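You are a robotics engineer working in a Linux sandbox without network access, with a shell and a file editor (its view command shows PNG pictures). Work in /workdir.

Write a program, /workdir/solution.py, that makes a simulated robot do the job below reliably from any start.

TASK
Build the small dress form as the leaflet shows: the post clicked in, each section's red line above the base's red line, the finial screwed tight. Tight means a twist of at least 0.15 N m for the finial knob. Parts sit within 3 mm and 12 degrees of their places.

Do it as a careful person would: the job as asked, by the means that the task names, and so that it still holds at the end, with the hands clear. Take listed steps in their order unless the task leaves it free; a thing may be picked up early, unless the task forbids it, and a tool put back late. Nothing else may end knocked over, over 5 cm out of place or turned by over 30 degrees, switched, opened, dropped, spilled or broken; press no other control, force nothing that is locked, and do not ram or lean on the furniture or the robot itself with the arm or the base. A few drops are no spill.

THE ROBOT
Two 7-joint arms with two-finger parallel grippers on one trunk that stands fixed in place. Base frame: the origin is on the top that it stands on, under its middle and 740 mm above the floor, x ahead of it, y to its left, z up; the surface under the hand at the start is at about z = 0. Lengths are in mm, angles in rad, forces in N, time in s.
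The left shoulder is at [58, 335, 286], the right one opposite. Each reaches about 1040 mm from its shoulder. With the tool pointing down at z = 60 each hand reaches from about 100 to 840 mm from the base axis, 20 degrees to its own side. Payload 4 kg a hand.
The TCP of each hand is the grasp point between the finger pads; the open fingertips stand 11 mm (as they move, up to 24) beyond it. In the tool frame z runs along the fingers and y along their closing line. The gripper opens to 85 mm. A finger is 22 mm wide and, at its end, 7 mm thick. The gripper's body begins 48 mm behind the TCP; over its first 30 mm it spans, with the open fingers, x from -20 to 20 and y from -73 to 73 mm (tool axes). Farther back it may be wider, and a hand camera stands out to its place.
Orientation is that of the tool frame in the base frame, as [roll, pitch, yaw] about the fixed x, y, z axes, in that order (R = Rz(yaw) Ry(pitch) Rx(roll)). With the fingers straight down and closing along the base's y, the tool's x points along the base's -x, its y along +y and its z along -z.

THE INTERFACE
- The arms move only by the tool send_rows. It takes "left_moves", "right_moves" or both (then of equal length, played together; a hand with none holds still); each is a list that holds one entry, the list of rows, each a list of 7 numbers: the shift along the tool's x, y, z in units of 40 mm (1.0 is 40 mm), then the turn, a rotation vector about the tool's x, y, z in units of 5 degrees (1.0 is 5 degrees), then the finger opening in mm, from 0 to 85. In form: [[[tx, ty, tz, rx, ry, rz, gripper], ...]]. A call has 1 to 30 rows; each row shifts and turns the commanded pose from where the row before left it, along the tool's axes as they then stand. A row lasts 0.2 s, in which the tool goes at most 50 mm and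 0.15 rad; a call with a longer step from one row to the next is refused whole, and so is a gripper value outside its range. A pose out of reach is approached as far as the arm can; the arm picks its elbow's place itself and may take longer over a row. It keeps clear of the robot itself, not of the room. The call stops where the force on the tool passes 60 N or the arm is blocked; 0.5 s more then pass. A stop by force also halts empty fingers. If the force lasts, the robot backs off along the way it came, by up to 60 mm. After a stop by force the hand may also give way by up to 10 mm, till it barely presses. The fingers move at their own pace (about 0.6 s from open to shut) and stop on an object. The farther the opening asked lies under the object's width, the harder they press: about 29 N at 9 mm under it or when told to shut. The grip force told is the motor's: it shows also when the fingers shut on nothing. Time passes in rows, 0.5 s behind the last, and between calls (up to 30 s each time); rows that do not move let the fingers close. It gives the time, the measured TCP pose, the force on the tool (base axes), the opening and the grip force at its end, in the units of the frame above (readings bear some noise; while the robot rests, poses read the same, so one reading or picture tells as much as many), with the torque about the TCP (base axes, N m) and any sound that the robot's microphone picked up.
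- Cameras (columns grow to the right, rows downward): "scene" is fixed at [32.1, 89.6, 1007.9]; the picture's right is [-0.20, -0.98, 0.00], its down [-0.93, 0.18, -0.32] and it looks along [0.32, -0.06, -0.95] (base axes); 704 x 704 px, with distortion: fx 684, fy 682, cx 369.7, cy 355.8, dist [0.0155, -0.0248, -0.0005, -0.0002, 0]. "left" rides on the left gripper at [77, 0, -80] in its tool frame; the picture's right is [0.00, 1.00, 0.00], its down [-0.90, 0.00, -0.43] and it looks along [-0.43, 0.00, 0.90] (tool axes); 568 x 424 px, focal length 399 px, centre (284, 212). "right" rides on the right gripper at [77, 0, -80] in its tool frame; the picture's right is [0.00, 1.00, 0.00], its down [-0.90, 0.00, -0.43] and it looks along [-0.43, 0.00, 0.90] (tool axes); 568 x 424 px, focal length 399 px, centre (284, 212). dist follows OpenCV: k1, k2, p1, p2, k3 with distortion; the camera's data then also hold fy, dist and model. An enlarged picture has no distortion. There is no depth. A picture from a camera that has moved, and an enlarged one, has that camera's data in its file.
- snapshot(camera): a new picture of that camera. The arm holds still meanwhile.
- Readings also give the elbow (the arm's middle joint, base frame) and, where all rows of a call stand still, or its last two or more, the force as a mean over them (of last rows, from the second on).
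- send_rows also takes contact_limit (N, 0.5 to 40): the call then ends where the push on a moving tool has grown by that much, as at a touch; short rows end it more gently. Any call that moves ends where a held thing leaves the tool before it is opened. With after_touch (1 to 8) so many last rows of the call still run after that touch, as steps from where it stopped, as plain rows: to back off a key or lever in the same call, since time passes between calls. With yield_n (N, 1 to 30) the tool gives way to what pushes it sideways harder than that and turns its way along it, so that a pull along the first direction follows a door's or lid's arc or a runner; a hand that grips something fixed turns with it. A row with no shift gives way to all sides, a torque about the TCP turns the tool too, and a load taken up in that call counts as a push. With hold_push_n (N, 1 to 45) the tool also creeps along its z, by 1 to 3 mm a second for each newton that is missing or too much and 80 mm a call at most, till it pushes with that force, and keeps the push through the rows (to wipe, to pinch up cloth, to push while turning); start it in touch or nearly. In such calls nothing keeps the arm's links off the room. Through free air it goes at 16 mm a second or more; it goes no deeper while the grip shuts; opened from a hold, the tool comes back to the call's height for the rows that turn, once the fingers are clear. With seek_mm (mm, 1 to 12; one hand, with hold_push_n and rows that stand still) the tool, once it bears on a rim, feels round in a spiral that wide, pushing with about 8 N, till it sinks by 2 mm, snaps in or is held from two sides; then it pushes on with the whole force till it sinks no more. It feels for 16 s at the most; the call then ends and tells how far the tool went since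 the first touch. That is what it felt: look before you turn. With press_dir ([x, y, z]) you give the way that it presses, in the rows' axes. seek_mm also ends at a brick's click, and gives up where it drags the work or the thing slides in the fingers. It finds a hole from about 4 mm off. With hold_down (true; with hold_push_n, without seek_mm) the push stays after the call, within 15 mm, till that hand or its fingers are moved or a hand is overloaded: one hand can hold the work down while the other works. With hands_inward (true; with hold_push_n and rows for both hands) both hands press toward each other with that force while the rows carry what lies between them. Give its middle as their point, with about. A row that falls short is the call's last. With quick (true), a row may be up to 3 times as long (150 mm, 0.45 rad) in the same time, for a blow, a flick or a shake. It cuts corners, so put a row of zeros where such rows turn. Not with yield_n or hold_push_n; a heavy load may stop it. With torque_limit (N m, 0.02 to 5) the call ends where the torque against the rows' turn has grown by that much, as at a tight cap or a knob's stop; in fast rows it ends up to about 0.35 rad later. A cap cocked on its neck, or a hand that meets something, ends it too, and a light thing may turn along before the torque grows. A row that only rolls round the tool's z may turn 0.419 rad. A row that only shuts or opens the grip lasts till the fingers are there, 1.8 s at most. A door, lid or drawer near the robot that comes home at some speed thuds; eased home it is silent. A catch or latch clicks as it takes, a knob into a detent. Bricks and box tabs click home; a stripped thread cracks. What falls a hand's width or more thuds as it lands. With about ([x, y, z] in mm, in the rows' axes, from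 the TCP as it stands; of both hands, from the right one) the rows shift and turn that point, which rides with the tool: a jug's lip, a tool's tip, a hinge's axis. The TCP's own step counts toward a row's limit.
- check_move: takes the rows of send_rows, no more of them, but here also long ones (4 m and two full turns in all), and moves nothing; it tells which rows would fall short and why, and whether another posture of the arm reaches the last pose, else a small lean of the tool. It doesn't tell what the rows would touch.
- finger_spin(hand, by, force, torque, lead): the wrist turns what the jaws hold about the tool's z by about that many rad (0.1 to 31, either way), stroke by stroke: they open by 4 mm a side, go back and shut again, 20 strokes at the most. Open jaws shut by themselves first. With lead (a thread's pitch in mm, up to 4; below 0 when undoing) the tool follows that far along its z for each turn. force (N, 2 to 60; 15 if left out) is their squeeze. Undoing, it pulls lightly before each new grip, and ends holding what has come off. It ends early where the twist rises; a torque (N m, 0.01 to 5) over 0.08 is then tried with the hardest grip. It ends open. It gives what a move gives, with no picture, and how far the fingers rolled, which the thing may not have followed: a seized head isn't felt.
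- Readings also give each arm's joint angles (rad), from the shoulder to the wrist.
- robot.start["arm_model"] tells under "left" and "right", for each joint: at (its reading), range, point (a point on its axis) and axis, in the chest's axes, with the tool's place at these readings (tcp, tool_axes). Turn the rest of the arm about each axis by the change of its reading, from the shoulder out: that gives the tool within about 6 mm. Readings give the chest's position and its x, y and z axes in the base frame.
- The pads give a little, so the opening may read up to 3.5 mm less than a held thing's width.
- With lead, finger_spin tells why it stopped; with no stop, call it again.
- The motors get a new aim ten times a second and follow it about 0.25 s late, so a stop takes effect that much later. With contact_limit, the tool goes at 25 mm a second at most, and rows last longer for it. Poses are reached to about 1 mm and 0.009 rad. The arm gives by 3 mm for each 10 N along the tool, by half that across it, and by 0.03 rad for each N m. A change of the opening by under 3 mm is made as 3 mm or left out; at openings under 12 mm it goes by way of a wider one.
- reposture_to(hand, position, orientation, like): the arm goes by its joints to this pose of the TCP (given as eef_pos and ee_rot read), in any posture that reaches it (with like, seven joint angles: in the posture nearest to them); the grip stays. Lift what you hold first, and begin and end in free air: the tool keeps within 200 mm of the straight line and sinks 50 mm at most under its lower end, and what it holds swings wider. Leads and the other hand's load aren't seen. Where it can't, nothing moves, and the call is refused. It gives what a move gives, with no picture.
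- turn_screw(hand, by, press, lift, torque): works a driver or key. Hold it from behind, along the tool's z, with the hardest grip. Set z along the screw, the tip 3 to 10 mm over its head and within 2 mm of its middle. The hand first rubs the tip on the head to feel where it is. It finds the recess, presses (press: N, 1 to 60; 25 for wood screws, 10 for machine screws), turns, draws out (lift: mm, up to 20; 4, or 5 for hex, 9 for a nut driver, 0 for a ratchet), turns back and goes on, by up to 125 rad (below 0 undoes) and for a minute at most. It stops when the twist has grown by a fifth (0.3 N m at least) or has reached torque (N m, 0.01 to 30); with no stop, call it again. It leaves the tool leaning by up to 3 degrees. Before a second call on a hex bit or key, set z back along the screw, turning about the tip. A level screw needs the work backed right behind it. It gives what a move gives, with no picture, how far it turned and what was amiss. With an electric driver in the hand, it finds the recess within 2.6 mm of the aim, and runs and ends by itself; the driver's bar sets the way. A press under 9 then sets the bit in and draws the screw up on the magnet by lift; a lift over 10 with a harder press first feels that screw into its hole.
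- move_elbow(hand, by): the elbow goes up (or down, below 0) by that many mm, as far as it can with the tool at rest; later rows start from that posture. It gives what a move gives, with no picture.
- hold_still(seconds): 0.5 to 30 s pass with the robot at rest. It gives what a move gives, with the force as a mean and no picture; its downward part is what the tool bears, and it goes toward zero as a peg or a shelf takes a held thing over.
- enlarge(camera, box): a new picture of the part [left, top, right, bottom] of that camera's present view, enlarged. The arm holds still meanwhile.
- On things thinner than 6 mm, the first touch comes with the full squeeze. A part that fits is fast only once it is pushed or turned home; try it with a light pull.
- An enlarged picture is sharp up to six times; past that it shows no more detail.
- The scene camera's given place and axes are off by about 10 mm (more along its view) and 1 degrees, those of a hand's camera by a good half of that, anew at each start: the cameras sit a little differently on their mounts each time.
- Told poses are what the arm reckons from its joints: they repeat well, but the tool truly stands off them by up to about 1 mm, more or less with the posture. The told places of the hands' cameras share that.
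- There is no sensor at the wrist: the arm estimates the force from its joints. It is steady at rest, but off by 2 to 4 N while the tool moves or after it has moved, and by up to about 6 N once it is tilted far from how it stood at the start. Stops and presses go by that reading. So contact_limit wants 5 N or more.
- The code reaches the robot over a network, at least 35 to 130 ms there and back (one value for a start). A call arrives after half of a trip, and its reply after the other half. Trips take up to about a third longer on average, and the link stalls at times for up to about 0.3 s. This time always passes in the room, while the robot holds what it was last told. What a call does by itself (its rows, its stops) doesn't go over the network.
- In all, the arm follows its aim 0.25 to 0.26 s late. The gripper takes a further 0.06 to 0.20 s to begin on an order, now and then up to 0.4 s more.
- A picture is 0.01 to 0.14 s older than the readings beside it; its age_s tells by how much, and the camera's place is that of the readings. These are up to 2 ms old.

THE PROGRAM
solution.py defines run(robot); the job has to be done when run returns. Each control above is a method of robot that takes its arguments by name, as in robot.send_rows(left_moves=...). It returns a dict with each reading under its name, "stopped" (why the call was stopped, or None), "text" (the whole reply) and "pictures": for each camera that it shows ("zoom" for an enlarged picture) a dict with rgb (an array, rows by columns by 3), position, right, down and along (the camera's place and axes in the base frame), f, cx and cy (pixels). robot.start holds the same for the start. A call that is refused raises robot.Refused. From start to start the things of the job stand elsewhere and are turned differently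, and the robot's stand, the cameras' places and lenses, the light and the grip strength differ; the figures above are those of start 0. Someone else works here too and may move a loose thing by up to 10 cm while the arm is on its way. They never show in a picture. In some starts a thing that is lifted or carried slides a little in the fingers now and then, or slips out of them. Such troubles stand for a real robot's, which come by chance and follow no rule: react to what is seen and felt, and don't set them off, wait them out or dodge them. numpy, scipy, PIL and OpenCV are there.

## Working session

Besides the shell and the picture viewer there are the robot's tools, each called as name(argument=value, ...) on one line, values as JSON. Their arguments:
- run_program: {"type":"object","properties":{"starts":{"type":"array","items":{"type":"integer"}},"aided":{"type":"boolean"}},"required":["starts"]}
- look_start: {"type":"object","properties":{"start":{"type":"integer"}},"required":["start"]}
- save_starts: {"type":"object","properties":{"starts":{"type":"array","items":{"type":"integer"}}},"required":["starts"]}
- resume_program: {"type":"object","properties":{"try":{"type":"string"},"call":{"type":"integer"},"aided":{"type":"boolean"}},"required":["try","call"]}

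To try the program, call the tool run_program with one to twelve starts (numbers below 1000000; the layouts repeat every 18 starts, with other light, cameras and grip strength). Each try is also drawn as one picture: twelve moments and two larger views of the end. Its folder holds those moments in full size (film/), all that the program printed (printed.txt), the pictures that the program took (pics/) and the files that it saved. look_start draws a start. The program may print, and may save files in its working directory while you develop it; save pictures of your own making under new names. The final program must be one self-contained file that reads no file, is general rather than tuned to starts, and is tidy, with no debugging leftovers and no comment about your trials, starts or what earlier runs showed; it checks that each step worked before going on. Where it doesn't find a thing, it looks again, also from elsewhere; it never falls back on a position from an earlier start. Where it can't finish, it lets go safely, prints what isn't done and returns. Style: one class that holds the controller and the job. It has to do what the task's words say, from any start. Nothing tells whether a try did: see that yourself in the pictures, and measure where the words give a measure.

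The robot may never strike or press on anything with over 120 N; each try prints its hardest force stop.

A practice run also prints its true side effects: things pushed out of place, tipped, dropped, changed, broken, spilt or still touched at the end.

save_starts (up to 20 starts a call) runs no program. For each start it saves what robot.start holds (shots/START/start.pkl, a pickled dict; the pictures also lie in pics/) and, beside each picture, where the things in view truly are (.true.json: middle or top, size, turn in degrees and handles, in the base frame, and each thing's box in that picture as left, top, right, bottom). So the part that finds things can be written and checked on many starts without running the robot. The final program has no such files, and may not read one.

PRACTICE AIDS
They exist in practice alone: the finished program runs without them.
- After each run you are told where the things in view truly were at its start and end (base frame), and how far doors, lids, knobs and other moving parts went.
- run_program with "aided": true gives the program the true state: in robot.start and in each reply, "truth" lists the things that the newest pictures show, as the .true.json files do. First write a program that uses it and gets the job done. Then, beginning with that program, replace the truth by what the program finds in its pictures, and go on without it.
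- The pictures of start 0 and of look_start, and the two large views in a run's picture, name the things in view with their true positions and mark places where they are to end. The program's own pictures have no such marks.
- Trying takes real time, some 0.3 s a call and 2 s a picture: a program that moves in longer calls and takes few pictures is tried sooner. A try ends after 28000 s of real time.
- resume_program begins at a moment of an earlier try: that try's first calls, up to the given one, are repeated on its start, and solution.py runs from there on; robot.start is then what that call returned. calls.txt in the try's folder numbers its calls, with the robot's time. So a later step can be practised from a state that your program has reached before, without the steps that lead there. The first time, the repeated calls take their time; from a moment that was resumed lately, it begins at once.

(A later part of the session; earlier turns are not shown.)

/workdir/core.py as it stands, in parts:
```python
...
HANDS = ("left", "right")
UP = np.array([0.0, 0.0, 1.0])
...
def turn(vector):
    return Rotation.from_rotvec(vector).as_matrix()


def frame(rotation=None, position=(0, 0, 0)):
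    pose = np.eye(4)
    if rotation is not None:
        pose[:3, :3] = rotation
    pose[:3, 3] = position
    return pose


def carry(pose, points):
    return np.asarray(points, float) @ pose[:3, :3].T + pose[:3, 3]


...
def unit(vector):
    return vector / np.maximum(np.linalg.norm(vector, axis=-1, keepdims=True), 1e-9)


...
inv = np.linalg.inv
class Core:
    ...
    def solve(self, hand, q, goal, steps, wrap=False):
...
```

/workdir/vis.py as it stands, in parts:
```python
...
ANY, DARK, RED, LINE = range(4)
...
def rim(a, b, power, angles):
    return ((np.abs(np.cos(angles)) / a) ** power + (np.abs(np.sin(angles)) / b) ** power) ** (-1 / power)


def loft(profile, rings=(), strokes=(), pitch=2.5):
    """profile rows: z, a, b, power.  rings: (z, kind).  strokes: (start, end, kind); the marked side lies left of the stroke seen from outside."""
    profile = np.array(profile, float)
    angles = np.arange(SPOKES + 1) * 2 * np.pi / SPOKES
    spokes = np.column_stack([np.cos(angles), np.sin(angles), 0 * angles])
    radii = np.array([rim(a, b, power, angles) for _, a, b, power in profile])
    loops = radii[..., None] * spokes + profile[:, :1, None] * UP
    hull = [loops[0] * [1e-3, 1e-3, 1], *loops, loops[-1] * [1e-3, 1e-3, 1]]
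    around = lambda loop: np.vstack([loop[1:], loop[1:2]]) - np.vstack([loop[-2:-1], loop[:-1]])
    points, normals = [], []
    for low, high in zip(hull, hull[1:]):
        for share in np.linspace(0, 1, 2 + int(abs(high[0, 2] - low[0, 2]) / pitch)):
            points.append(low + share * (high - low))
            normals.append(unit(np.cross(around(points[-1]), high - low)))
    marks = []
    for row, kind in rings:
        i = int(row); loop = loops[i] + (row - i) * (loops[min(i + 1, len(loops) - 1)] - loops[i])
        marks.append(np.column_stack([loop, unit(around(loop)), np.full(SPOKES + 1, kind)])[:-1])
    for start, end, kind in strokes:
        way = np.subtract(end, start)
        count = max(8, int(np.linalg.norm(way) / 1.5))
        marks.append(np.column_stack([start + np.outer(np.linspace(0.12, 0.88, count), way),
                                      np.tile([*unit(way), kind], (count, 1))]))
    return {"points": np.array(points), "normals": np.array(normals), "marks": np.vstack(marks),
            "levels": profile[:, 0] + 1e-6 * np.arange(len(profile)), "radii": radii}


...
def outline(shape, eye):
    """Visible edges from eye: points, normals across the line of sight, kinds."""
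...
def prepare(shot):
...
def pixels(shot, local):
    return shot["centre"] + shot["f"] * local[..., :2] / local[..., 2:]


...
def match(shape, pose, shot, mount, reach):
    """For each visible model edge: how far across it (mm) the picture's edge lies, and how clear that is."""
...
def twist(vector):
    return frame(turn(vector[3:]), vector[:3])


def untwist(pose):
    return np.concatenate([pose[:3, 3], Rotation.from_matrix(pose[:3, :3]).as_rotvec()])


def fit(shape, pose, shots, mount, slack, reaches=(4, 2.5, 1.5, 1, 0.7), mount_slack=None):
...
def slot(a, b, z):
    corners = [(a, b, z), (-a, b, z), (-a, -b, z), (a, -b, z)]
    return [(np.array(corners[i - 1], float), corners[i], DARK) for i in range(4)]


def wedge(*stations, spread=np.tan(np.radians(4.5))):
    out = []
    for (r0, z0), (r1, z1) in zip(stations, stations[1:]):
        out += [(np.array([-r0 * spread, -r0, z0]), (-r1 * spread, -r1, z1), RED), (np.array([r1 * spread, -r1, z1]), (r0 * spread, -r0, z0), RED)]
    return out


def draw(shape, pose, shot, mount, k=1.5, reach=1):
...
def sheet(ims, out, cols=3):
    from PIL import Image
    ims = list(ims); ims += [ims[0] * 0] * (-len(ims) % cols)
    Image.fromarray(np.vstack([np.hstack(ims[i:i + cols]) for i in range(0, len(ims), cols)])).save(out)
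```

View /workdir/v/a.png

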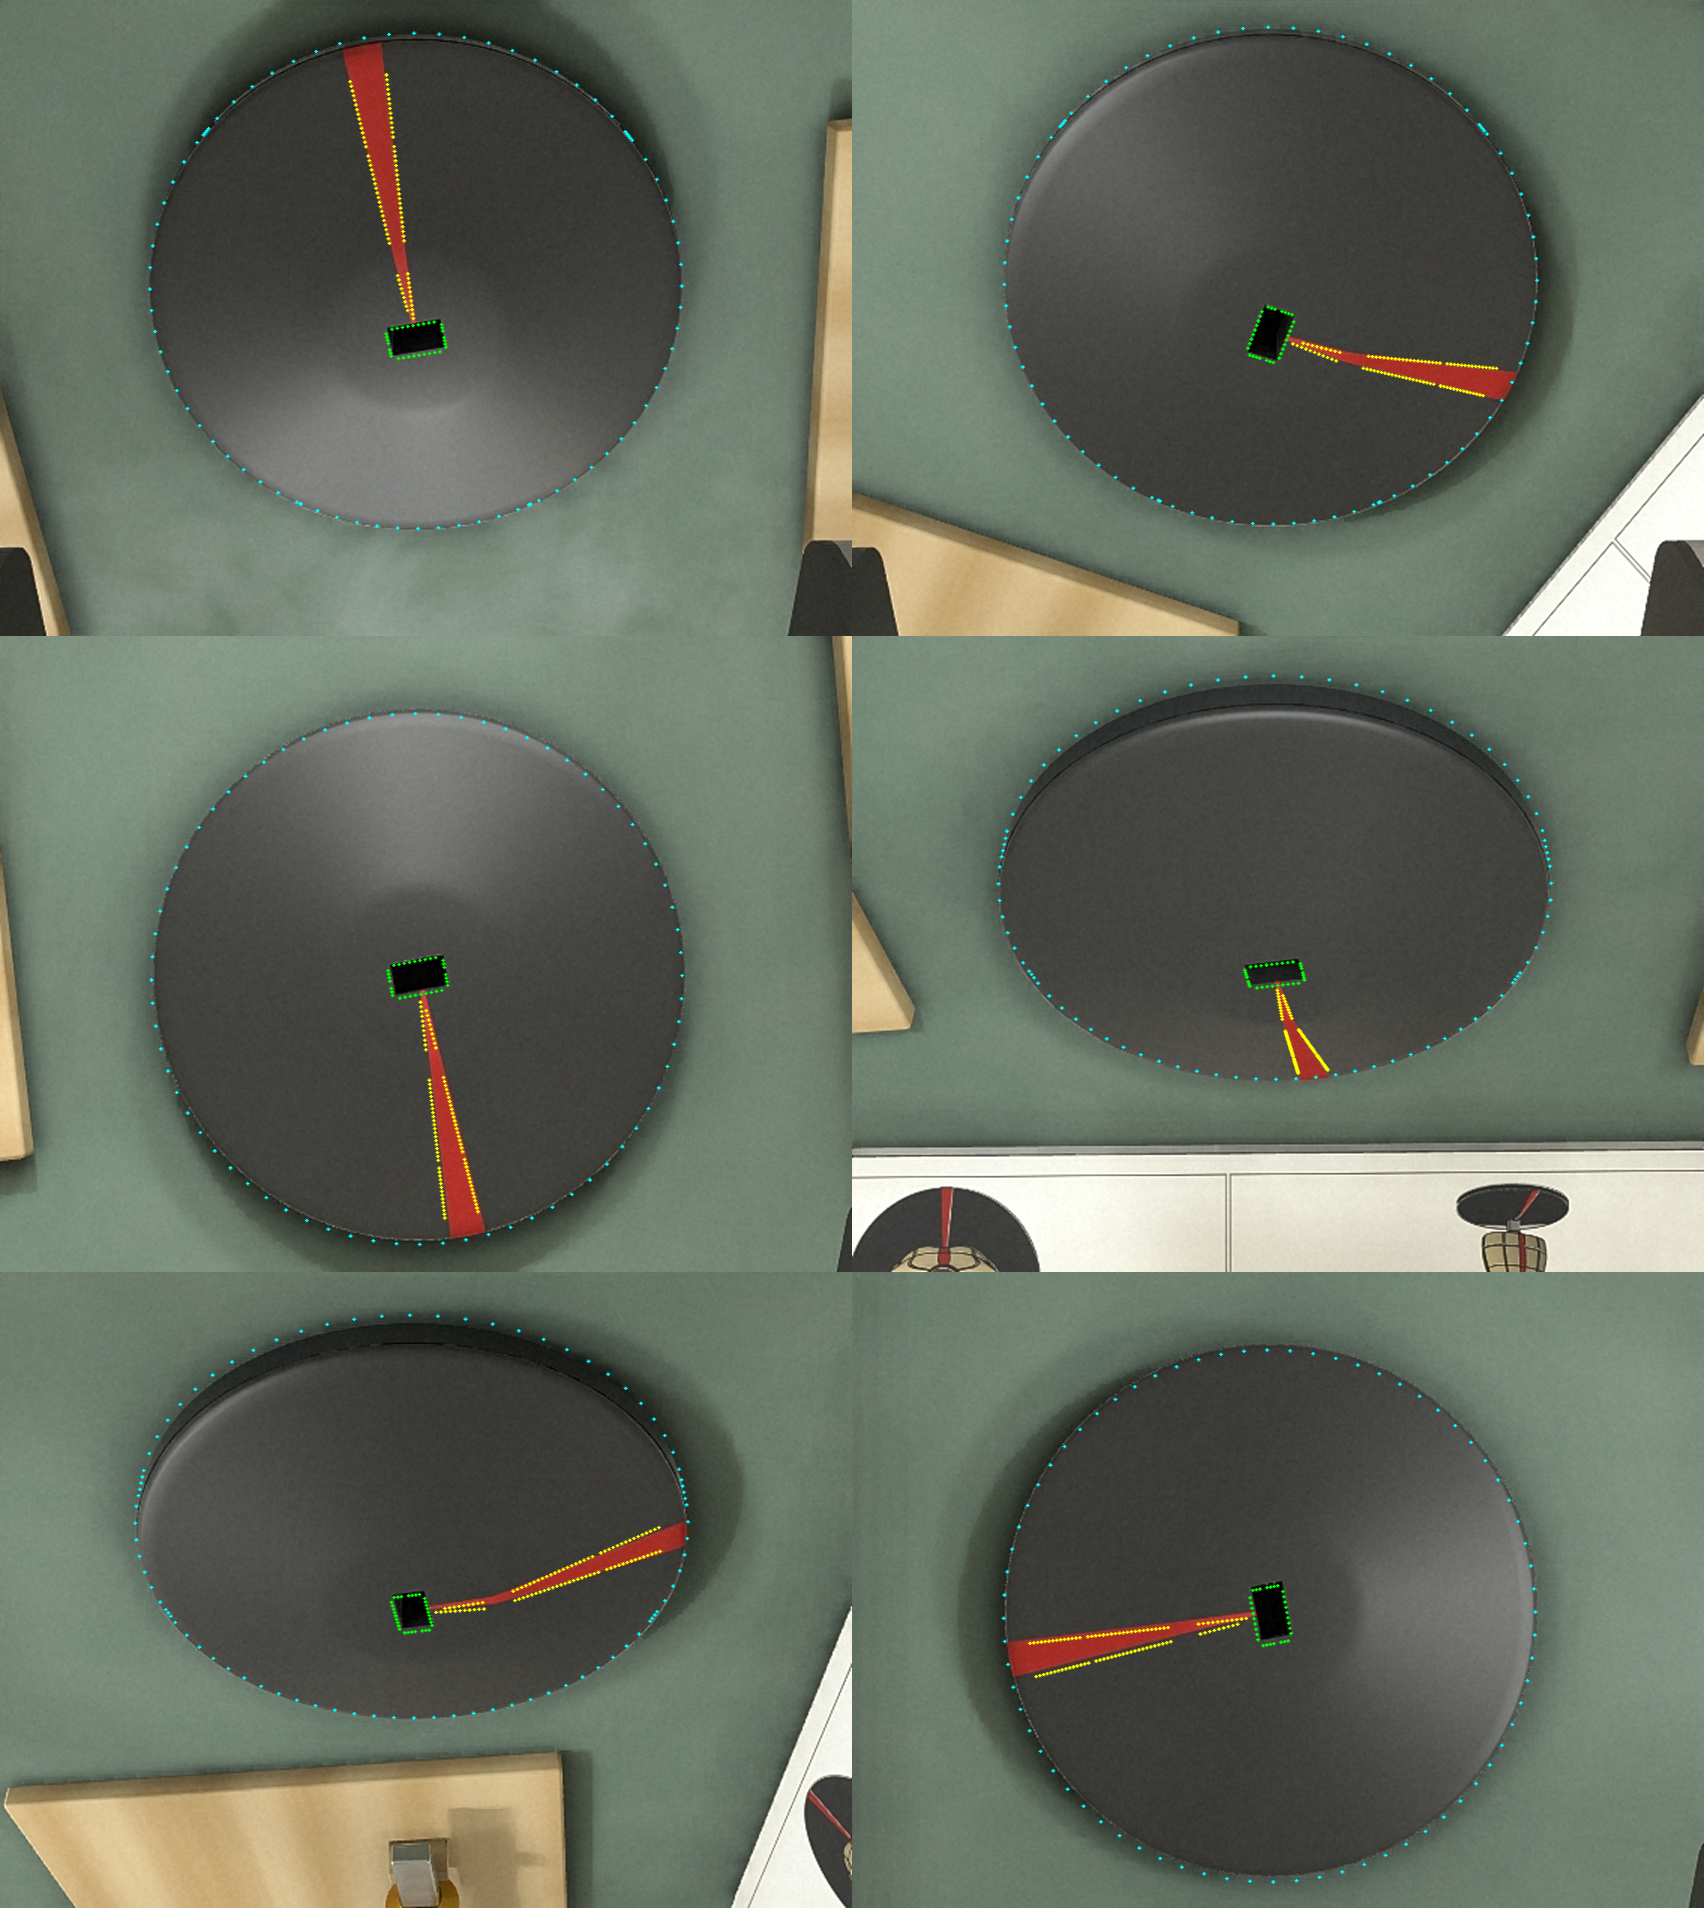

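```bash
cd /workdir; cat > shapefit.py <<'EOF'
from vis import *
import pickle
from scipy.spatial import cKDTree
np.set_printoptions(precision=3,suppress=True,linewidth=200)
def shapefit(make,p,ps,poses,shots,mounts,slack,reaches,anchor=None):
    """poses: one per shot, each tied to anchor with slack."""
    p=np.array(p,float); p0=p.copy(); ps=np.array(ps,float); n=len(p); poses=list(poses); anchor=anchor or list(poses)
    for reach in reaches:
        sh=make(p); dsh=[make(p+np.eye(n)[j]*ps[j]*0.05) for j in range(n)]
        N=n+6*len(shots); blocks=[]
        for i,(s,M) in enumerate(zip(shots,mounts)):
            m=match(sh,poses[i],s,M,reach); tc=inv(s['told']@M)@poses[i]
            J=np.zeros((len(m['uv']),N)); J[:,n+6*i:n+6*i+6]=np.hstack([m['across'],np.cross(m['points'],m['across'])])
            for j in range(n):
                P,A,K=outline(dsh[j],inv(tc)[:3,3]); uv=pixels(s,carry(tc,P)); nn=(A@tc[:3,:3].T)[:,:2]; nn=unit(nn)
                d,k=cKDTree(np.column_stack([uv,K*100,nn*8])).query(np.column_stack([m['uv'],m['kinds']*100,m['flat']*8]))
                mid=unit(m['flat']+nn[k]); v=((uv[k]-m['uv'])*mid).sum(1)/m['scale']/(ps[j]*0.05)
                J[:,j]=np.where((d<14)&(np.abs(v*ps[j])<6*max(ps[j],1)),v,0)
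            blocks.append((J,m['gaps'],m['clear']))
        J,G,C=[np.vstack(x) for x in zip(*blocks)]
        stiff=1/np.concatenate([ps]+[slack]*len(shots))**2
        drift=np.concatenate([p-p0]+[untwist(inv(a)@b) for a,b in zip(anchor,poses)]); ch=np.zeros(N)
        for w in reach*np.array([.7,.5,.4,.3,.25,.25]):
            miss=G-(J@ch)[:,None]; like=C*np.exp(-.5*(miss/w)**2); W=like.max(1); miss=miss[np.arange(len(miss)),like.argmax(1)]
            S=J.T*W/(2*w)**2; ch+=np.linalg.solve(S@J+np.diag(stiff),S@miss-stiff*(drift+ch))
        p+=ch[:n]; poses=[P@twist(ch[n+6*i:n+6*i+6]) for i,P in enumerate(poses)]
        print(reach,round(W.mean(),3),round(np.sqrt((W*miss**2).sum()/W.sum()),3),p)
    return p,poses
EOF
cat > t5.py <<'EOF'
from shapefit import *
from scipy.optimize import least_squares
D,T=pickle.load(open('runs/007_start2/data.pkl','rb'))
for v in D.values():
    for s in v: prepare(s)
def base(p): return loft([(p[7],p[8],p[8],2),(p[0],75,75,2),(p[1],p[2],p[2],2),(28,p[3],p[3],2)],strokes=slot(p[4],p[5],28)+wedge((p[5],28),(p[3],28),(p[2],p[1]),spread=p[6]/100))
p=[7,10,73,21,7.4,4.4,7,0,73]
t=T['dress form base']; P0=frame(turn(UP*np.radians(t['yaw'])),[*t['centre'][:2],0])
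S=[];Ms=[];Ps=[]
for h in HANDS:
    P,M,sc=fit(base(p),P0,D['base_'+h],np.eye(4),[5,5,.01,1e-4,1e-4,.1],(12,8,5,3,2),[6,6,6,.012,.012,.012])
    S+=D['base_'+h]; Ms+=[M]*len(D['base_'+h]); Ps+=[P]*len(D['base_'+h])
p,Ps=shapefit(base,p,[2,2,2,2,.5,.5,1,1,2],Ps,S,Ms,[3,3,3,.02,.02,.02],(4,3,2,2,1.5,1.5,1,1,1,1))
sheet([draw(base(p),Ps[i],S[i],Ms[i]) for i in(0,2,6,7,8,9)],'v/a.png',2)
top=frame(None,[0,0,28])
for h in HANDS:
    idx=[i for i,s in enumerate(S) if s['hand']==h]; obs=[inv(S[i]['told']@Ms[i])@Ps[i]@top for i in idx]
    def res(x):
        B=P0@top@twist(x[6:]); return np.array([untwist(inv(B)@S[i]['told']@twist(x[:6])@o)*[1,1,1,100,100,100] for i,o in zip(idx,obs)])
    r=least_squares(lambda x:res(x).ravel(),np.zeros(12)); print(h,r.x); print(res(r.x))
pickle.dump((S,Ms,Ps),open('t5.pkl','wb'))
EOF
python3 t5.py
```

```text
4 0.914 0.223 [ 7.727 11.093 72.722 20.605  7.037  4.047  6.932  0.925 72.953]
3 0.916 0.189 [ 8.272 11.571 72.452 20.712  7.043  4.053  6.964  1.286 73.161]
2 0.901 0.145 [ 9.481 12.581 73.011 21.361  7.079  4.071  6.959  1.307 73.784]
2 0.901 0.147 [ 9.657 12.448 73.199 21.438  7.085  4.072  6.951  1.111 73.645]
1.5 0.875 0.133 [ 9.795 12.382 73.325 21.482  7.087  4.074  6.951  1.138 73.62 ]
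1.5 0.875 0.134 [ 9.898 12.308 73.455 21.463  7.09   4.075  6.946  1.114 73.617]
1 0.817 0.115 [ 9.978 12.337 73.494 21.478  7.094  4.076  6.94   1.207 73.643]
1 0.816 0.116 [10.043 12.51  73.423 21.641  7.095  4.078  6.944  1.173 73.662]
1 0.818 0.115 [10.096 12.586 73.416 21.684  7.098  4.078  6.948  1.196 73.694]
1 0.817 0.115 [10.156 12.666 73.419 21.77   7.099  4.079  6.947  1.257 73.76 ]
left [-2.373  9.139  1.132  0.003 -0.002  0.004  0.343  1.123  2.108 -0.002 -0.002 -0.   ]
[[-0.256  0.419 -0.24   0.719 -0.187 -0.019]
 [ 0.008  0.14   0.459  0.247 -0.163  0.065]
 [-0.203 -0.119  0.631 -0.191  0.194 -0.148]
 [-0.345 -0.038 -0.034 -0.749  0.38  -0.03 ]
 [ 0.335 -0.331 -0.192 -0.357  0.056  0.116]
 [ 0.958  0.123 -0.589 -0.378  0.001  0.058]
 [-0.276 -0.125 -0.046  0.357 -0.011  0.045]
 [-0.182 -0.227  0.29   0.268  0.055 -0.133]
 [-0.039  0.158 -0.278  0.085 -0.325  0.045]]
right [ 0.847  0.522  1.41   0.019  0.004  0.008  1.749  0.056  0.428 -0.002 -0.002 -0.   ]
[[-0.021 -0.011 -0.199  0.617 -0.099  0.18 ]
 [ 0.147 -0.072 -0.12   0.106  0.018 -0.188]
 [ 0.094  0.139  0.15  -0.379  0.097  0.148]
 [-0.123 -0.289  0.325 -0.697 -0.068  0.152]
 [ 0.056 -0.292  0.434 -0.104  0.11   0.021]
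 [ 0.01   0.036  0.487  0.024  0.138  0.041]
 [ 0.378 -0.05  -0.202  0.113 -0.072  0.049]
 [-0.293  0.151  0.029  0.407 -0.161  0.08 ]
 [-0.014  0.031 -0.398 -0.004 -0.427 -0.498]
 [-0.234  0.357 -0.506 -0.083  0.464  0.016]]
```

View /workdir/v/a.png

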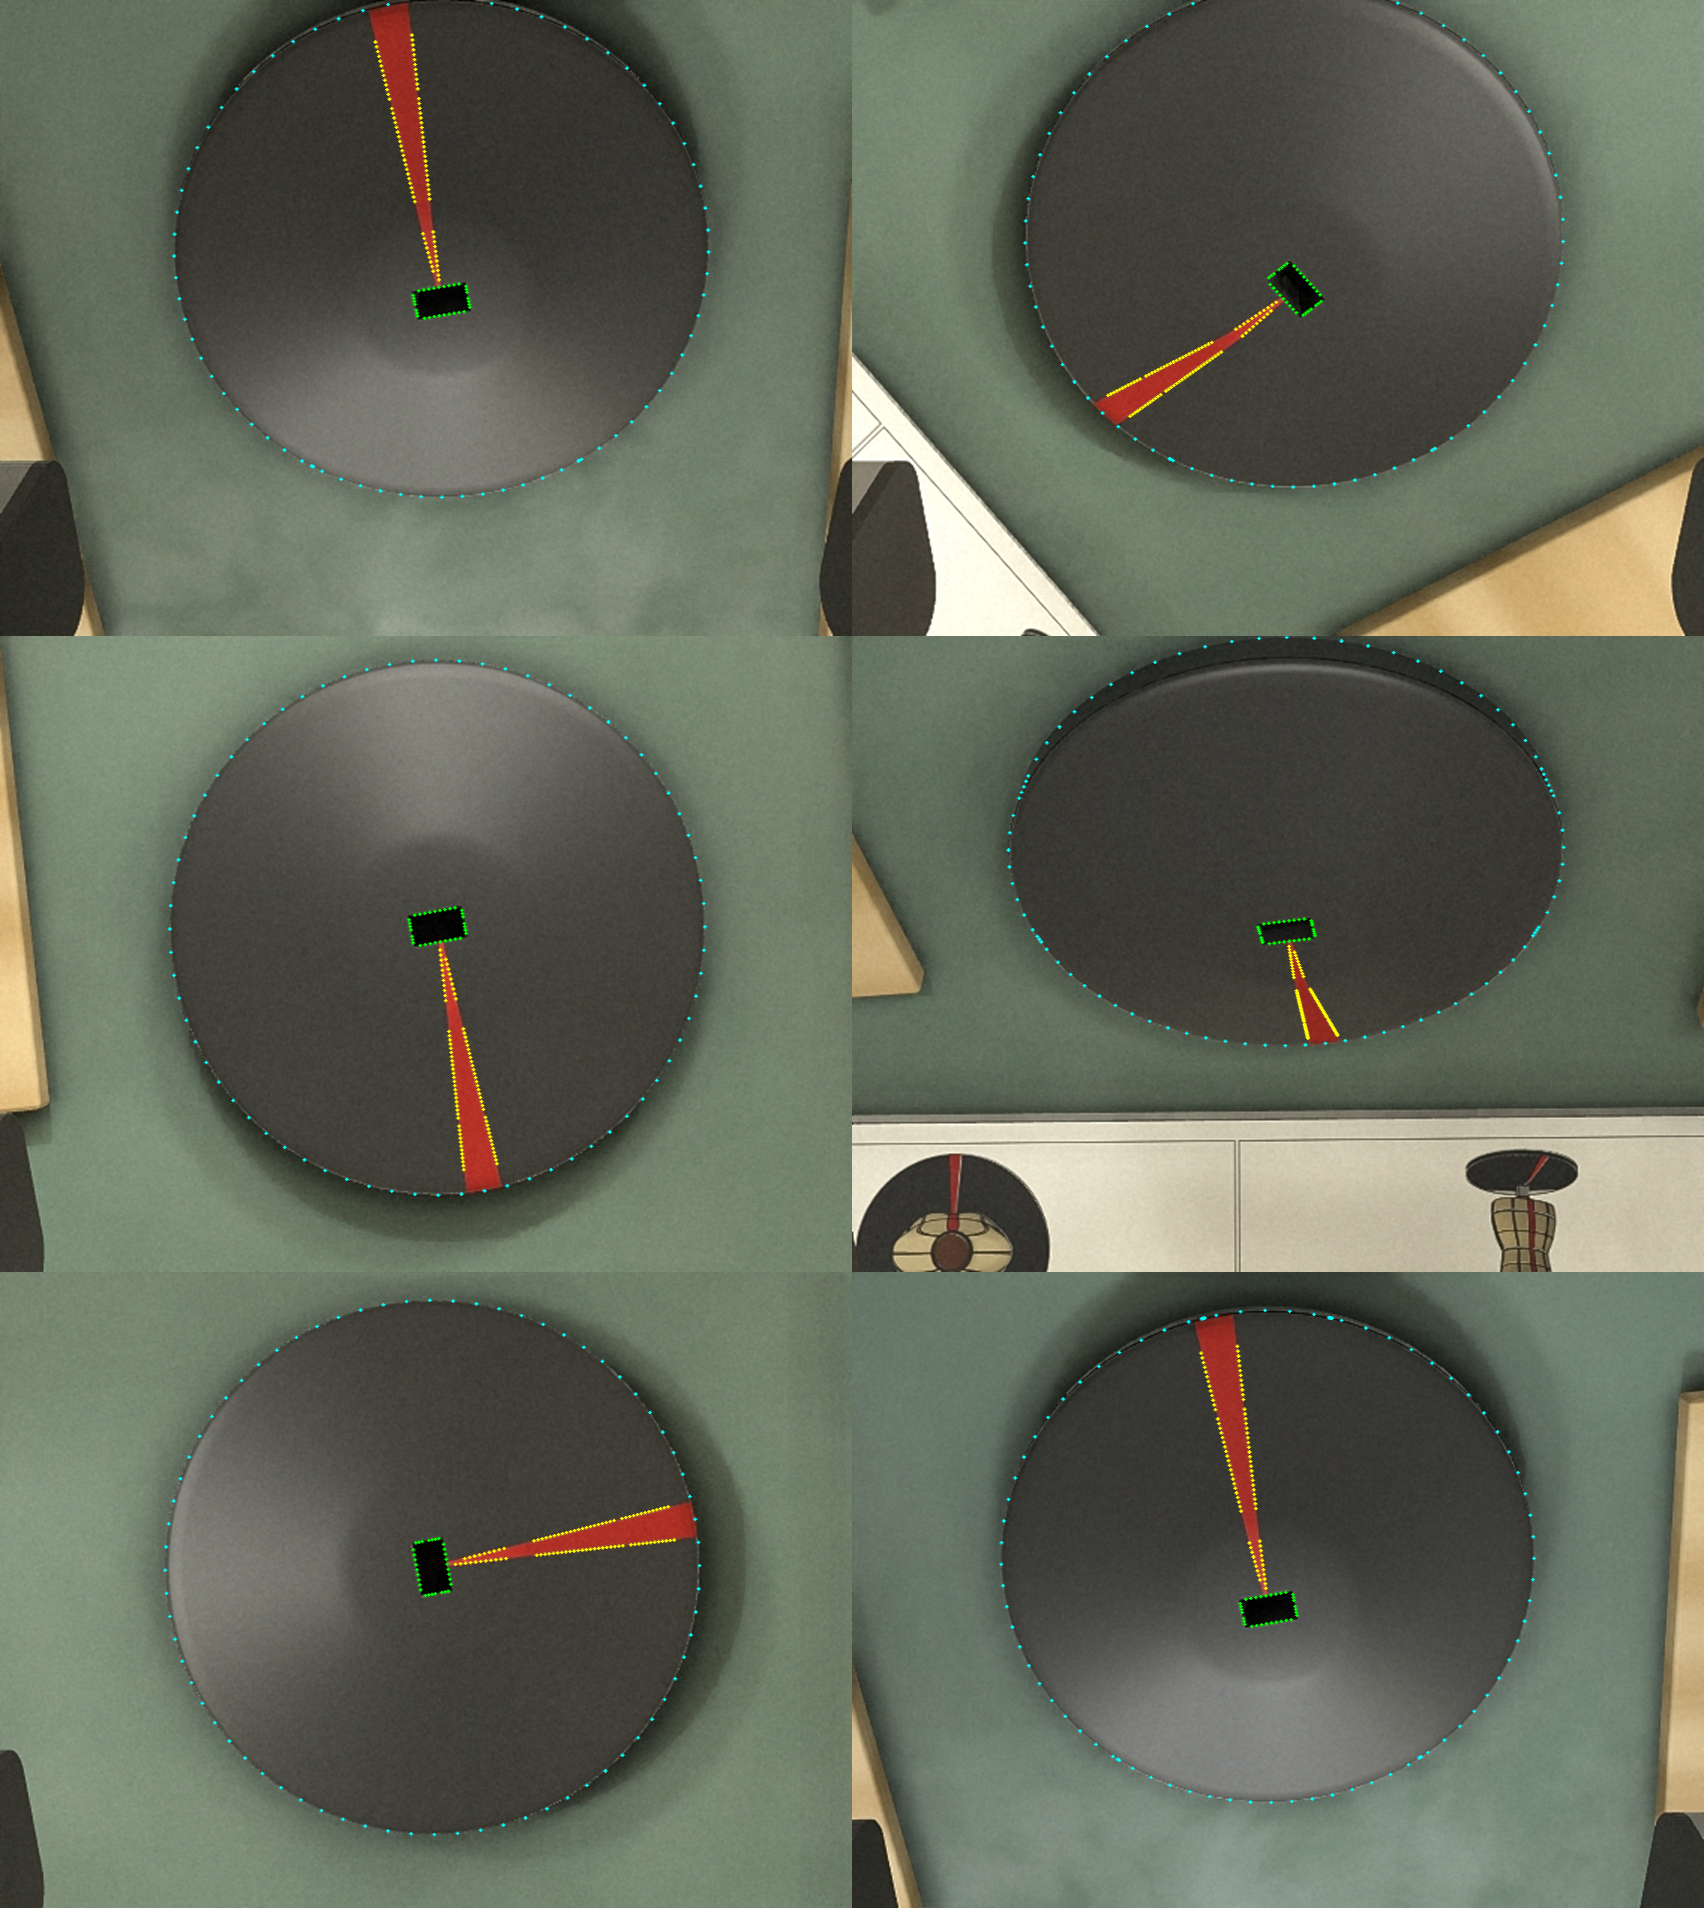

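```bash
cd /workdir; python3 - <<'EOF'
s=open('vis.py').read()
s=s.replace("""    radii = np.array([rim(a, b, power, angles) for _, a, b, power in profile])""","""    radii = np.array([rim(r[1], np.where(angles > np.pi, r[4], r[2]) if len(r) > 4 else r[2], r[3], angles) for r in profile])""")
open('vis.py','w').write(s)
EOF
cat > t6.py <<'EOF'
from shapefit import *
import sys
from scipy.interpolate import PchipInterpolator
D,T=pickle.load(open('runs/007_start2/data.pkl','rb'))
for v in D.values():
    for s in v: prepare(s)
MT={'left':twist(np.array([-2.373,9.139,1.132,.003,-.002,.004])),'right':twist(np.array([.847,.522,1.41,.019,.004,.008]))}
def section(zs,tape):
    def make(p):
        k=len(zs); a,b,f=p[:k],p[k:2*k],p[2*k:3*k]; n0,n1,ha,hb,sp,tz=p[3*k:]
        H=zs[-1]; pw=np.interp(zs,[0,H*.3,H*.8],[n0,n0,n1])
        rows=[(z,a[i],b[i],pw[i],f[i]) for i,z in enumerate(zs)]
        return loft(rows,rings=[(k-1,ANY),(np.interp(tz,zs,np.arange(k)),LINE)],strokes=slot(ha,hb,H)+wedge((hb,H),(f[-1],H),spread=sp/100))
    return make
init={'hip':([0,7.5,15,22.5,30,37.5,45],[42,43.5,44,43.5,42.5,41,39],[26.5,27,27.5,27.3,27,26,25],16,15),
 'waist':([0,7.5,15,22.5,30,37.5,45],[39,36.5,34,33,33.5,34.5,36],[25,23.5,22,21,21.5,22,23],16,22),
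 'bust':([0,7,14,21,28,35,42],[36,37.5,39,39.5,40,40,40],[23,25,26.5,27.5,27,26,25],16,22),
 'shoulder':([0,6,12,18,24,30,35,40,48],[40,43,45,44,36,24,16,13,13],[25,24,22,20,17.5,15,13.5,13,13],10,41)}
ims=[]
for n in sys.argv[1:]:
    zs,a,b,sp,tz=init[n]; k=len(zs); make=section(zs,tz)
    p=np.array([*a,*b,*b,2.4,2.4 if n!='shoulder' else 2,7.8,4.8,sp,tz]); ps=np.array([1.5]*(3*k)+[.2,.2,.5,.5,2,3])
    t=T[n+' section']; P=frame(turn(UP*np.radians(t['yaw'])),[t['centre'][0]+.3,t['centre'][1]+.8,10.5])
    S=D[n]; print(n)
    P,_,sc=fit(make(p),P,S,MT['left'],[2,2,1,.003,.003,.03],(6,4,3)); print(P[:3,3],t['centre'])
    p,Ps=shapefit(make,p,ps,[P]*len(S),S,[MT['left']]*len(S),[.5,.5,.5,.003,.003,.005],(6,4,4,3,3,2,2,1.5,1.5,1))
    print(np.column_stack([zs,p[:3*k].reshape(3,k).T]),p[3*k:])
    ims+=[draw(make(p),Ps[i],S[i],MT['left'],1) for i in range(len(S))][:6]
sheet(ims,'v/a.png',4)
EOF
python3 t6.py hip bust shoulder waist | grep -v "^[0-9]"
```

```text
hip
[233.311 346.851  11.6  ] [232.0, 346.0, 32.0]
[[ 0.    42.296 26.356 25.005]
 [ 7.5   43.641 28.158 26.098]
 [15.    44.038 28.828 26.176]
 [22.5   43.825 28.674 26.094]
 [30.    42.68  27.923 25.483]
 [37.5   41.145 26.113 25.554]
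 [45.    38.306 24.308 24.529]] [ 2.341  2.347  7.464  4.463 14.311 18.331]
bust
[243.625 212.789  10.872] [242.0, 214.0, 30.0]
[[ 0.    33.517 21.849 24.071]
 [ 7.    35.62  22.906 26.918]
 [14.    36.91  23.437 26.27 ]
 [21.    37.91  24.097 31.15 ]
 [28.    38.848 24.388 29.558]
 [35.    39.633 24.846 26.218]
 [42.    39.235 24.468 24.94 ]] [ 2.415  2.435  7.473  4.463 14.612 22.768]
shoulder
[417.483 324.915  11.336] [417.0, 325.0, 33.0]
  1.974  7.598  4.58   9.941 38.628]
  1.969  7.549  4.543  9.561 38.778]
  1.962  7.554  4.533  9.563 38.779]
  1.966  7.518  4.519  9.097 38.777]
  1.959  7.518  4.516  9.108 38.783]
  1.946  7.488  4.492  8.84  38.738]
  1.947  7.489  4.494  8.762 38.744]
  1.959  7.478  4.485  8.444 38.75 ]
  1.959  7.478  4.486  8.45  38.774]
  1.958  7.471  4.479  8.042 38.732]
[[ 0.    39.73  24.564 25.611]
 [ 6.    42.34  24.337 24.071]
 [12.    46.173 21.809 20.615]
 [18.    44.625 19.657 18.027]
 [24.    35.468 17.152 15.736]
 [30.    21.51  15.441 14.317]
 [35.    15.288 14.085 12.658]
 [40.    13.898 13.64  12.732]
 [48.    13.503 13.    12.523]] [ 2.362  1.958  7.471  4.479  8.042 38.732]
waist
[446.724 200.136  10.711] [444.0, 200.0, 32.0]
[[ 0.    38.981 25.011 24.791]
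 [ 7.5   36.394 23.416 24.068]
 [15.    33.924 21.192 22.537]
 [22.5   32.269 20.389 21.519]
 [30.    33.441 20.608 21.651]
 [37.5   34.661 21.511 22.77 ]
 [45.    33.737 21.642 24.249]] [ 2.385  2.415  7.61   4.574 13.687 22.225]
```

View /workdir/v/a.png

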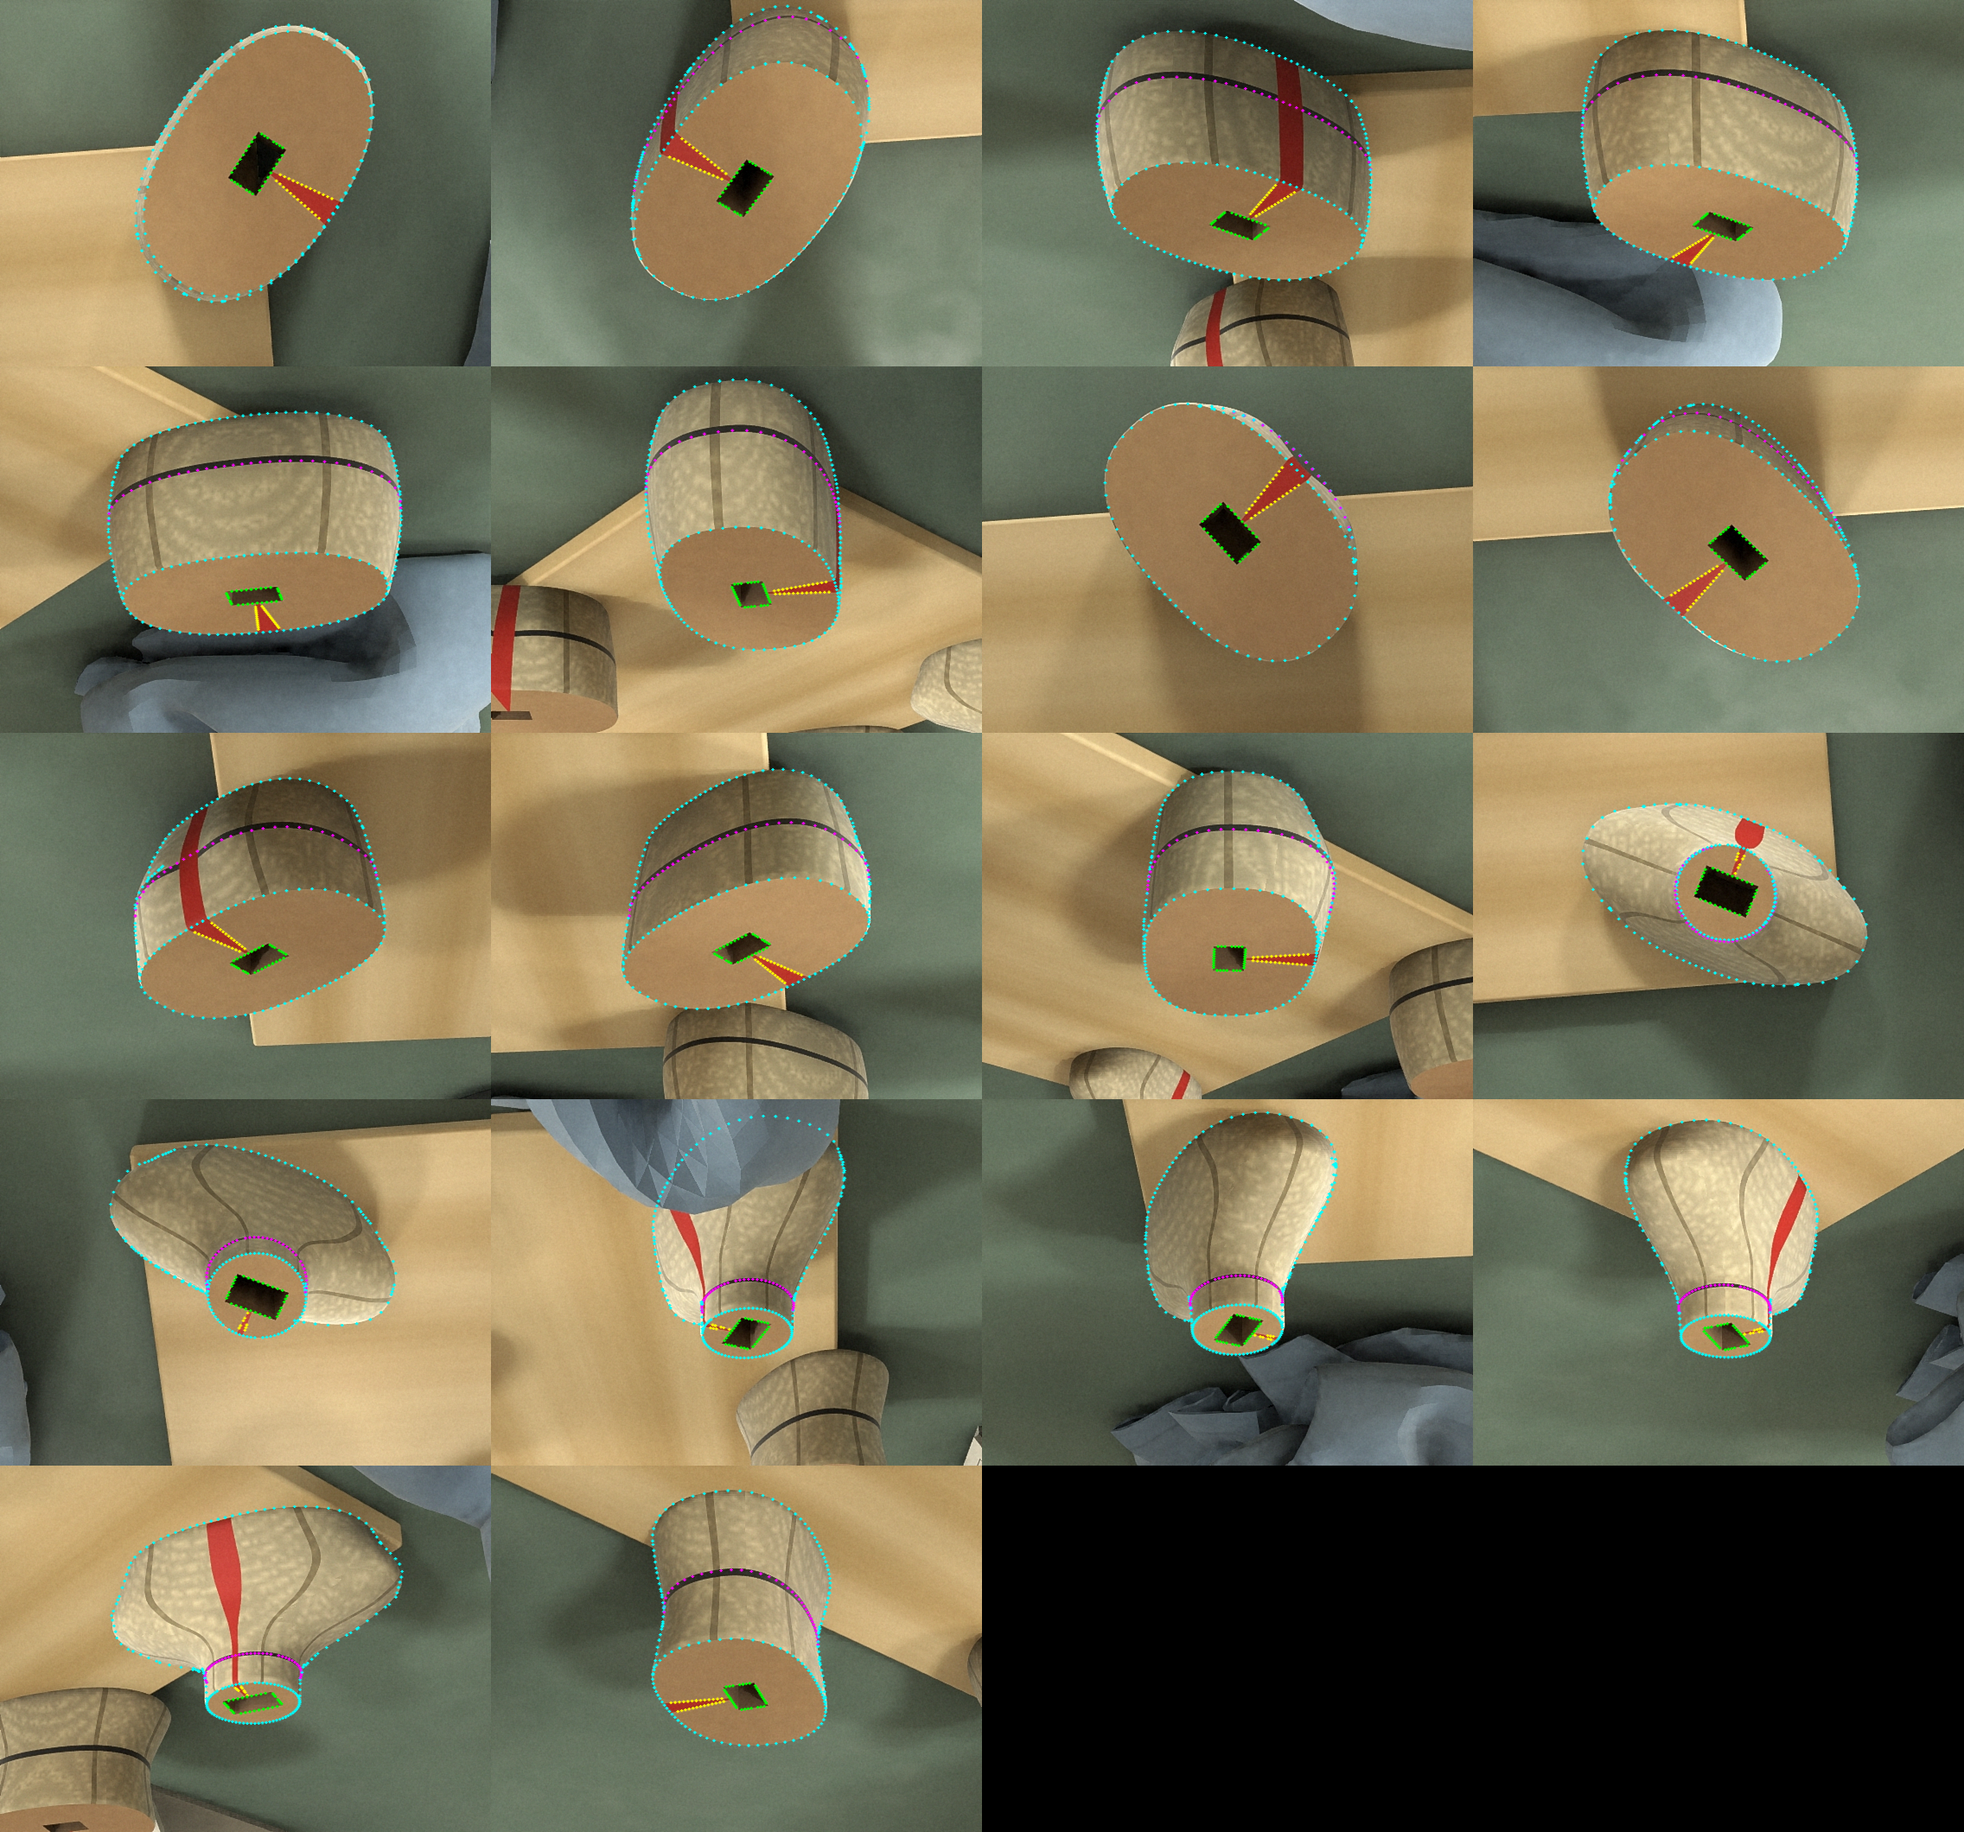

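```bash
cd /workdir; cat > t7.py <<'EOF'
from shapefit import *
D,T=pickle.load(open('runs/007_start2/data.pkl','rb'))
for v in D.values():
    for s in v: prepare(s)
M=twist(np.array([.847,.522,1.41,.019,.004,.008]))
def ring(r,z,kind,n=12):
    a=np.linspace(0,2*np.pi,n+1); P=np.column_stack([r*np.cos(a),r*np.sin(a),a*0+z]); 
    return np.column_stack([P,-np.sin(a),np.cos(a),0*a,0*a+kind])[:-1]
def rev(rows): return [(z,r,r,2) for z,r in rows]
def disc(p):
    s=loft(rev([(0,p[0]-p[1]),(p[1],p[0]),(10-p[1],p[0]),(10,p[0]-p[1])])); return s
def loft2(rows,rings,extra):
    s=loft(rows,rings=rings or [(0,ANY)]); s['marks']=np.vstack([s['marks'] if rings else np.zeros((0,7)),*extra]); return s
def disc(p): return loft2(rev([(0,p[0]-p[1]),(p[1],p[0]),(10-p[1],p[0]),(10,p[0]-p[1])]),[],[ring(p[2],10,DARK,24),ring(p[2],0,DARK,24)])
def finial(p): return loft2(rev([(0,p[0]),(p[1],p[0]),(p[2],p[3]),(p[4],p[3]),(p[4]+.01,p[5]),(p[6],p[7]),(p[8],p[9]),(p[10],p[11]),(34,p[12])]),[(0,ANY),(3,ANY)],[ring(p[13],0,DARK,24)])
def post(p): return loft2([(0,p[0]-.5,p[1]-.5,p[9]),(.5,p[0],p[1],p[9]),(p[2],p[0],p[1],p[9]),(p[2]+.01,p[3],p[3],2),(p[4],14,14,2),(p[5],14,14,2),(p[5]+.01,p[0],p[1],p[9]),(p[6],p[0],p[1],p[9]),(p[6]+.01,p[7],p[7],2),(p[8]-1,p[7],p[7],2),(p[8],p[7]-.8,p[7]-.8,2)],[(2,ANY),(5,ANY),(7,ANY)],[])
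ims=[]
def job(make,p,ps,P,S,slack):
    p=np.array(p,float)
    P,_,sc=fit(make(p),P,S,M,slack,(6,4,3,2,1.5)); print(P,sc)
    p,Ps=shapefit(make,p,ps,[P]*len(S),S,[M]*len(S),[.3,.3,.3,.003,.003,.005],(3,2,2,1.5,1.5,1,1,1))
    ims.extend(draw(make(p),Ps[i],S[i],M,1) for i in range(len(S)))
t=T['neck disc']; job(disc,[16,1,3.5],[.5,.5,.5],frame(None,[*t['centre'][:2],9]),D['disc'],[2,2,1,.003,.003,.001])
t=T['finial knob']; print(t); R=turn(UP*np.radians(t['yaw']))@turn([np.radians(93),0,0])
job(finial,[11,3,5,9,12,9.5,16,13.5,25,13,32,6,3,3],[1]*14,frame(R,np.array(t['centre'])-R[:,2]*17),D['finial'],[2,2,2,.05,.05,.001])
t=T['form post']; R=turn(UP*np.radians(t['yaw']))@turn([np.radians(90),0,0])
job(post,[7,4,33.5,8.5,40,44,224,3,244,12],[.3,.3,1,1,1,1,1,.3,1,3],frame(R,np.array(t['centre'])-R[:,2]*122),D['foot']+D['tip'],[2,2,2,.02,.02,.001])
sheet(ims,'v/a.png',3)
EOF
python3 t7.py
```

```text
[[   1.       0.       0.     309.174]
 [   0.       1.      -0.    -416.351]
 [  -0.       0.       1.       9.313]
 [   0.       0.       0.       1.   ]] 0.6779163285612931
3 0.937 0.134 [15.892  0.954  3.435]
2 0.919 0.08 [15.934  1.014  3.491]
2 0.918 0.087 [15.928  1.006  3.494]
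1.5 0.915 0.069 [15.936  1.022  3.495]
1.5 0.915 0.068 [15.936  1.023  3.495]
1 0.923 0.048 [15.953  1.054  3.5  ]
1 0.922 0.049 [15.953  1.052  3.5  ]
1 0.923 0.048 [15.954  1.054  3.5  ]
{'name': 'finial knob', 'centre': [272.0, -297.0, 22.0], 'size': [27.0, 27.0, 34.0], 'yaw': -18.0, 'tilt': 93, 'foot_top_z': [8.0, 37.0]}
[[   0.963   -0.005   -0.27   275.109]
 [  -0.27    -0.012   -0.963 -282.583]
 [   0.001    1.      -0.013   22.925]
 [   0.       0.       0.       1.   ]] 0.1634913798712514
3 0.287 0.543 [11.12   3.1    5.005  9.34  11.4    9.399 15.421 13.994 24.561 12.486 31.96   5.962  3.049  2.546]
2 0.236 0.359 [11.077  3.135  5.005  9.207 11.684  9.54  15.497 13.84  24.61  12.434 32.052  6.06   2.947  2.623]
2 0.234 0.359 [11.061  3.136  4.948  9.154 11.719  9.559 15.605 13.7   24.602 12.464 32.066  5.962  2.971  2.636]
1.5 0.201 0.287 [11.06   3.124  4.968  9.168 11.76   9.294 15.553 13.693 24.488 12.484 32.166  6.105  2.995  2.76 ]
1.5 0.203 0.283 [11.068  3.097  4.919  9.2   11.716  9.581 15.547 13.689 24.524 12.407 31.942  5.847  2.937  2.747]
1 0.196 0.187 [10.971  3.17   4.995  9.257 11.721  9.184 15.349 13.783 24.403 12.42  32.159  6.152  2.982  2.69 ]
1 0.2 0.183 [10.981  3.184  5.012  9.301 11.7    9.536 15.365 13.773 24.436 12.427 31.873  5.785  2.984  2.793]
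1 0.201 0.182 [10.959  3.14   5.009  9.311 11.689  9.571 15.354 13.773 24.418 12.466 31.811  5.784  2.943  2.694]
[[   0.994   -0.001    0.107  390.04 ]
 [   0.107    0.013   -0.994 -172.62 ]
 [  -0.       1.       0.013   26.725]
 [   0.       0.       0.       1.   ]] 0.4780377844711321
3 0.852 0.231 [  6.786   3.922  34.106   8.317  40.314  43.815 223.167   2.564 243.581  11.826]
2 0.816 0.19 [  6.755   3.85   34.109   8.191  40.24   43.786 223.114   2.544 243.917  11.759]
2 0.82 0.187 [  6.756   3.856  34.107   8.169  40.24   43.79  223.126   2.567 243.976  11.79 ]
1.5 0.786 0.168 [  6.748   3.823  34.104   8.122  40.224  43.777 223.132   2.525 243.991  11.752]
1.5 0.786 0.168 [  6.746   3.825  34.104   8.229  40.247  43.779 223.13    2.541 243.993  11.755]
1 0.734 0.134 [  6.733   3.818  34.095   8.121  40.171  43.778 223.171   2.55  243.998  11.791]
1 0.732 0.135 [  6.736   3.829  34.094   8.114  40.165  43.78  223.171   2.559 244.033  11.827]
1 0.733 0.136 [  6.735   3.822  34.096   8.104  40.161  43.781 223.175   2.558 244.011  11.82 ]
```

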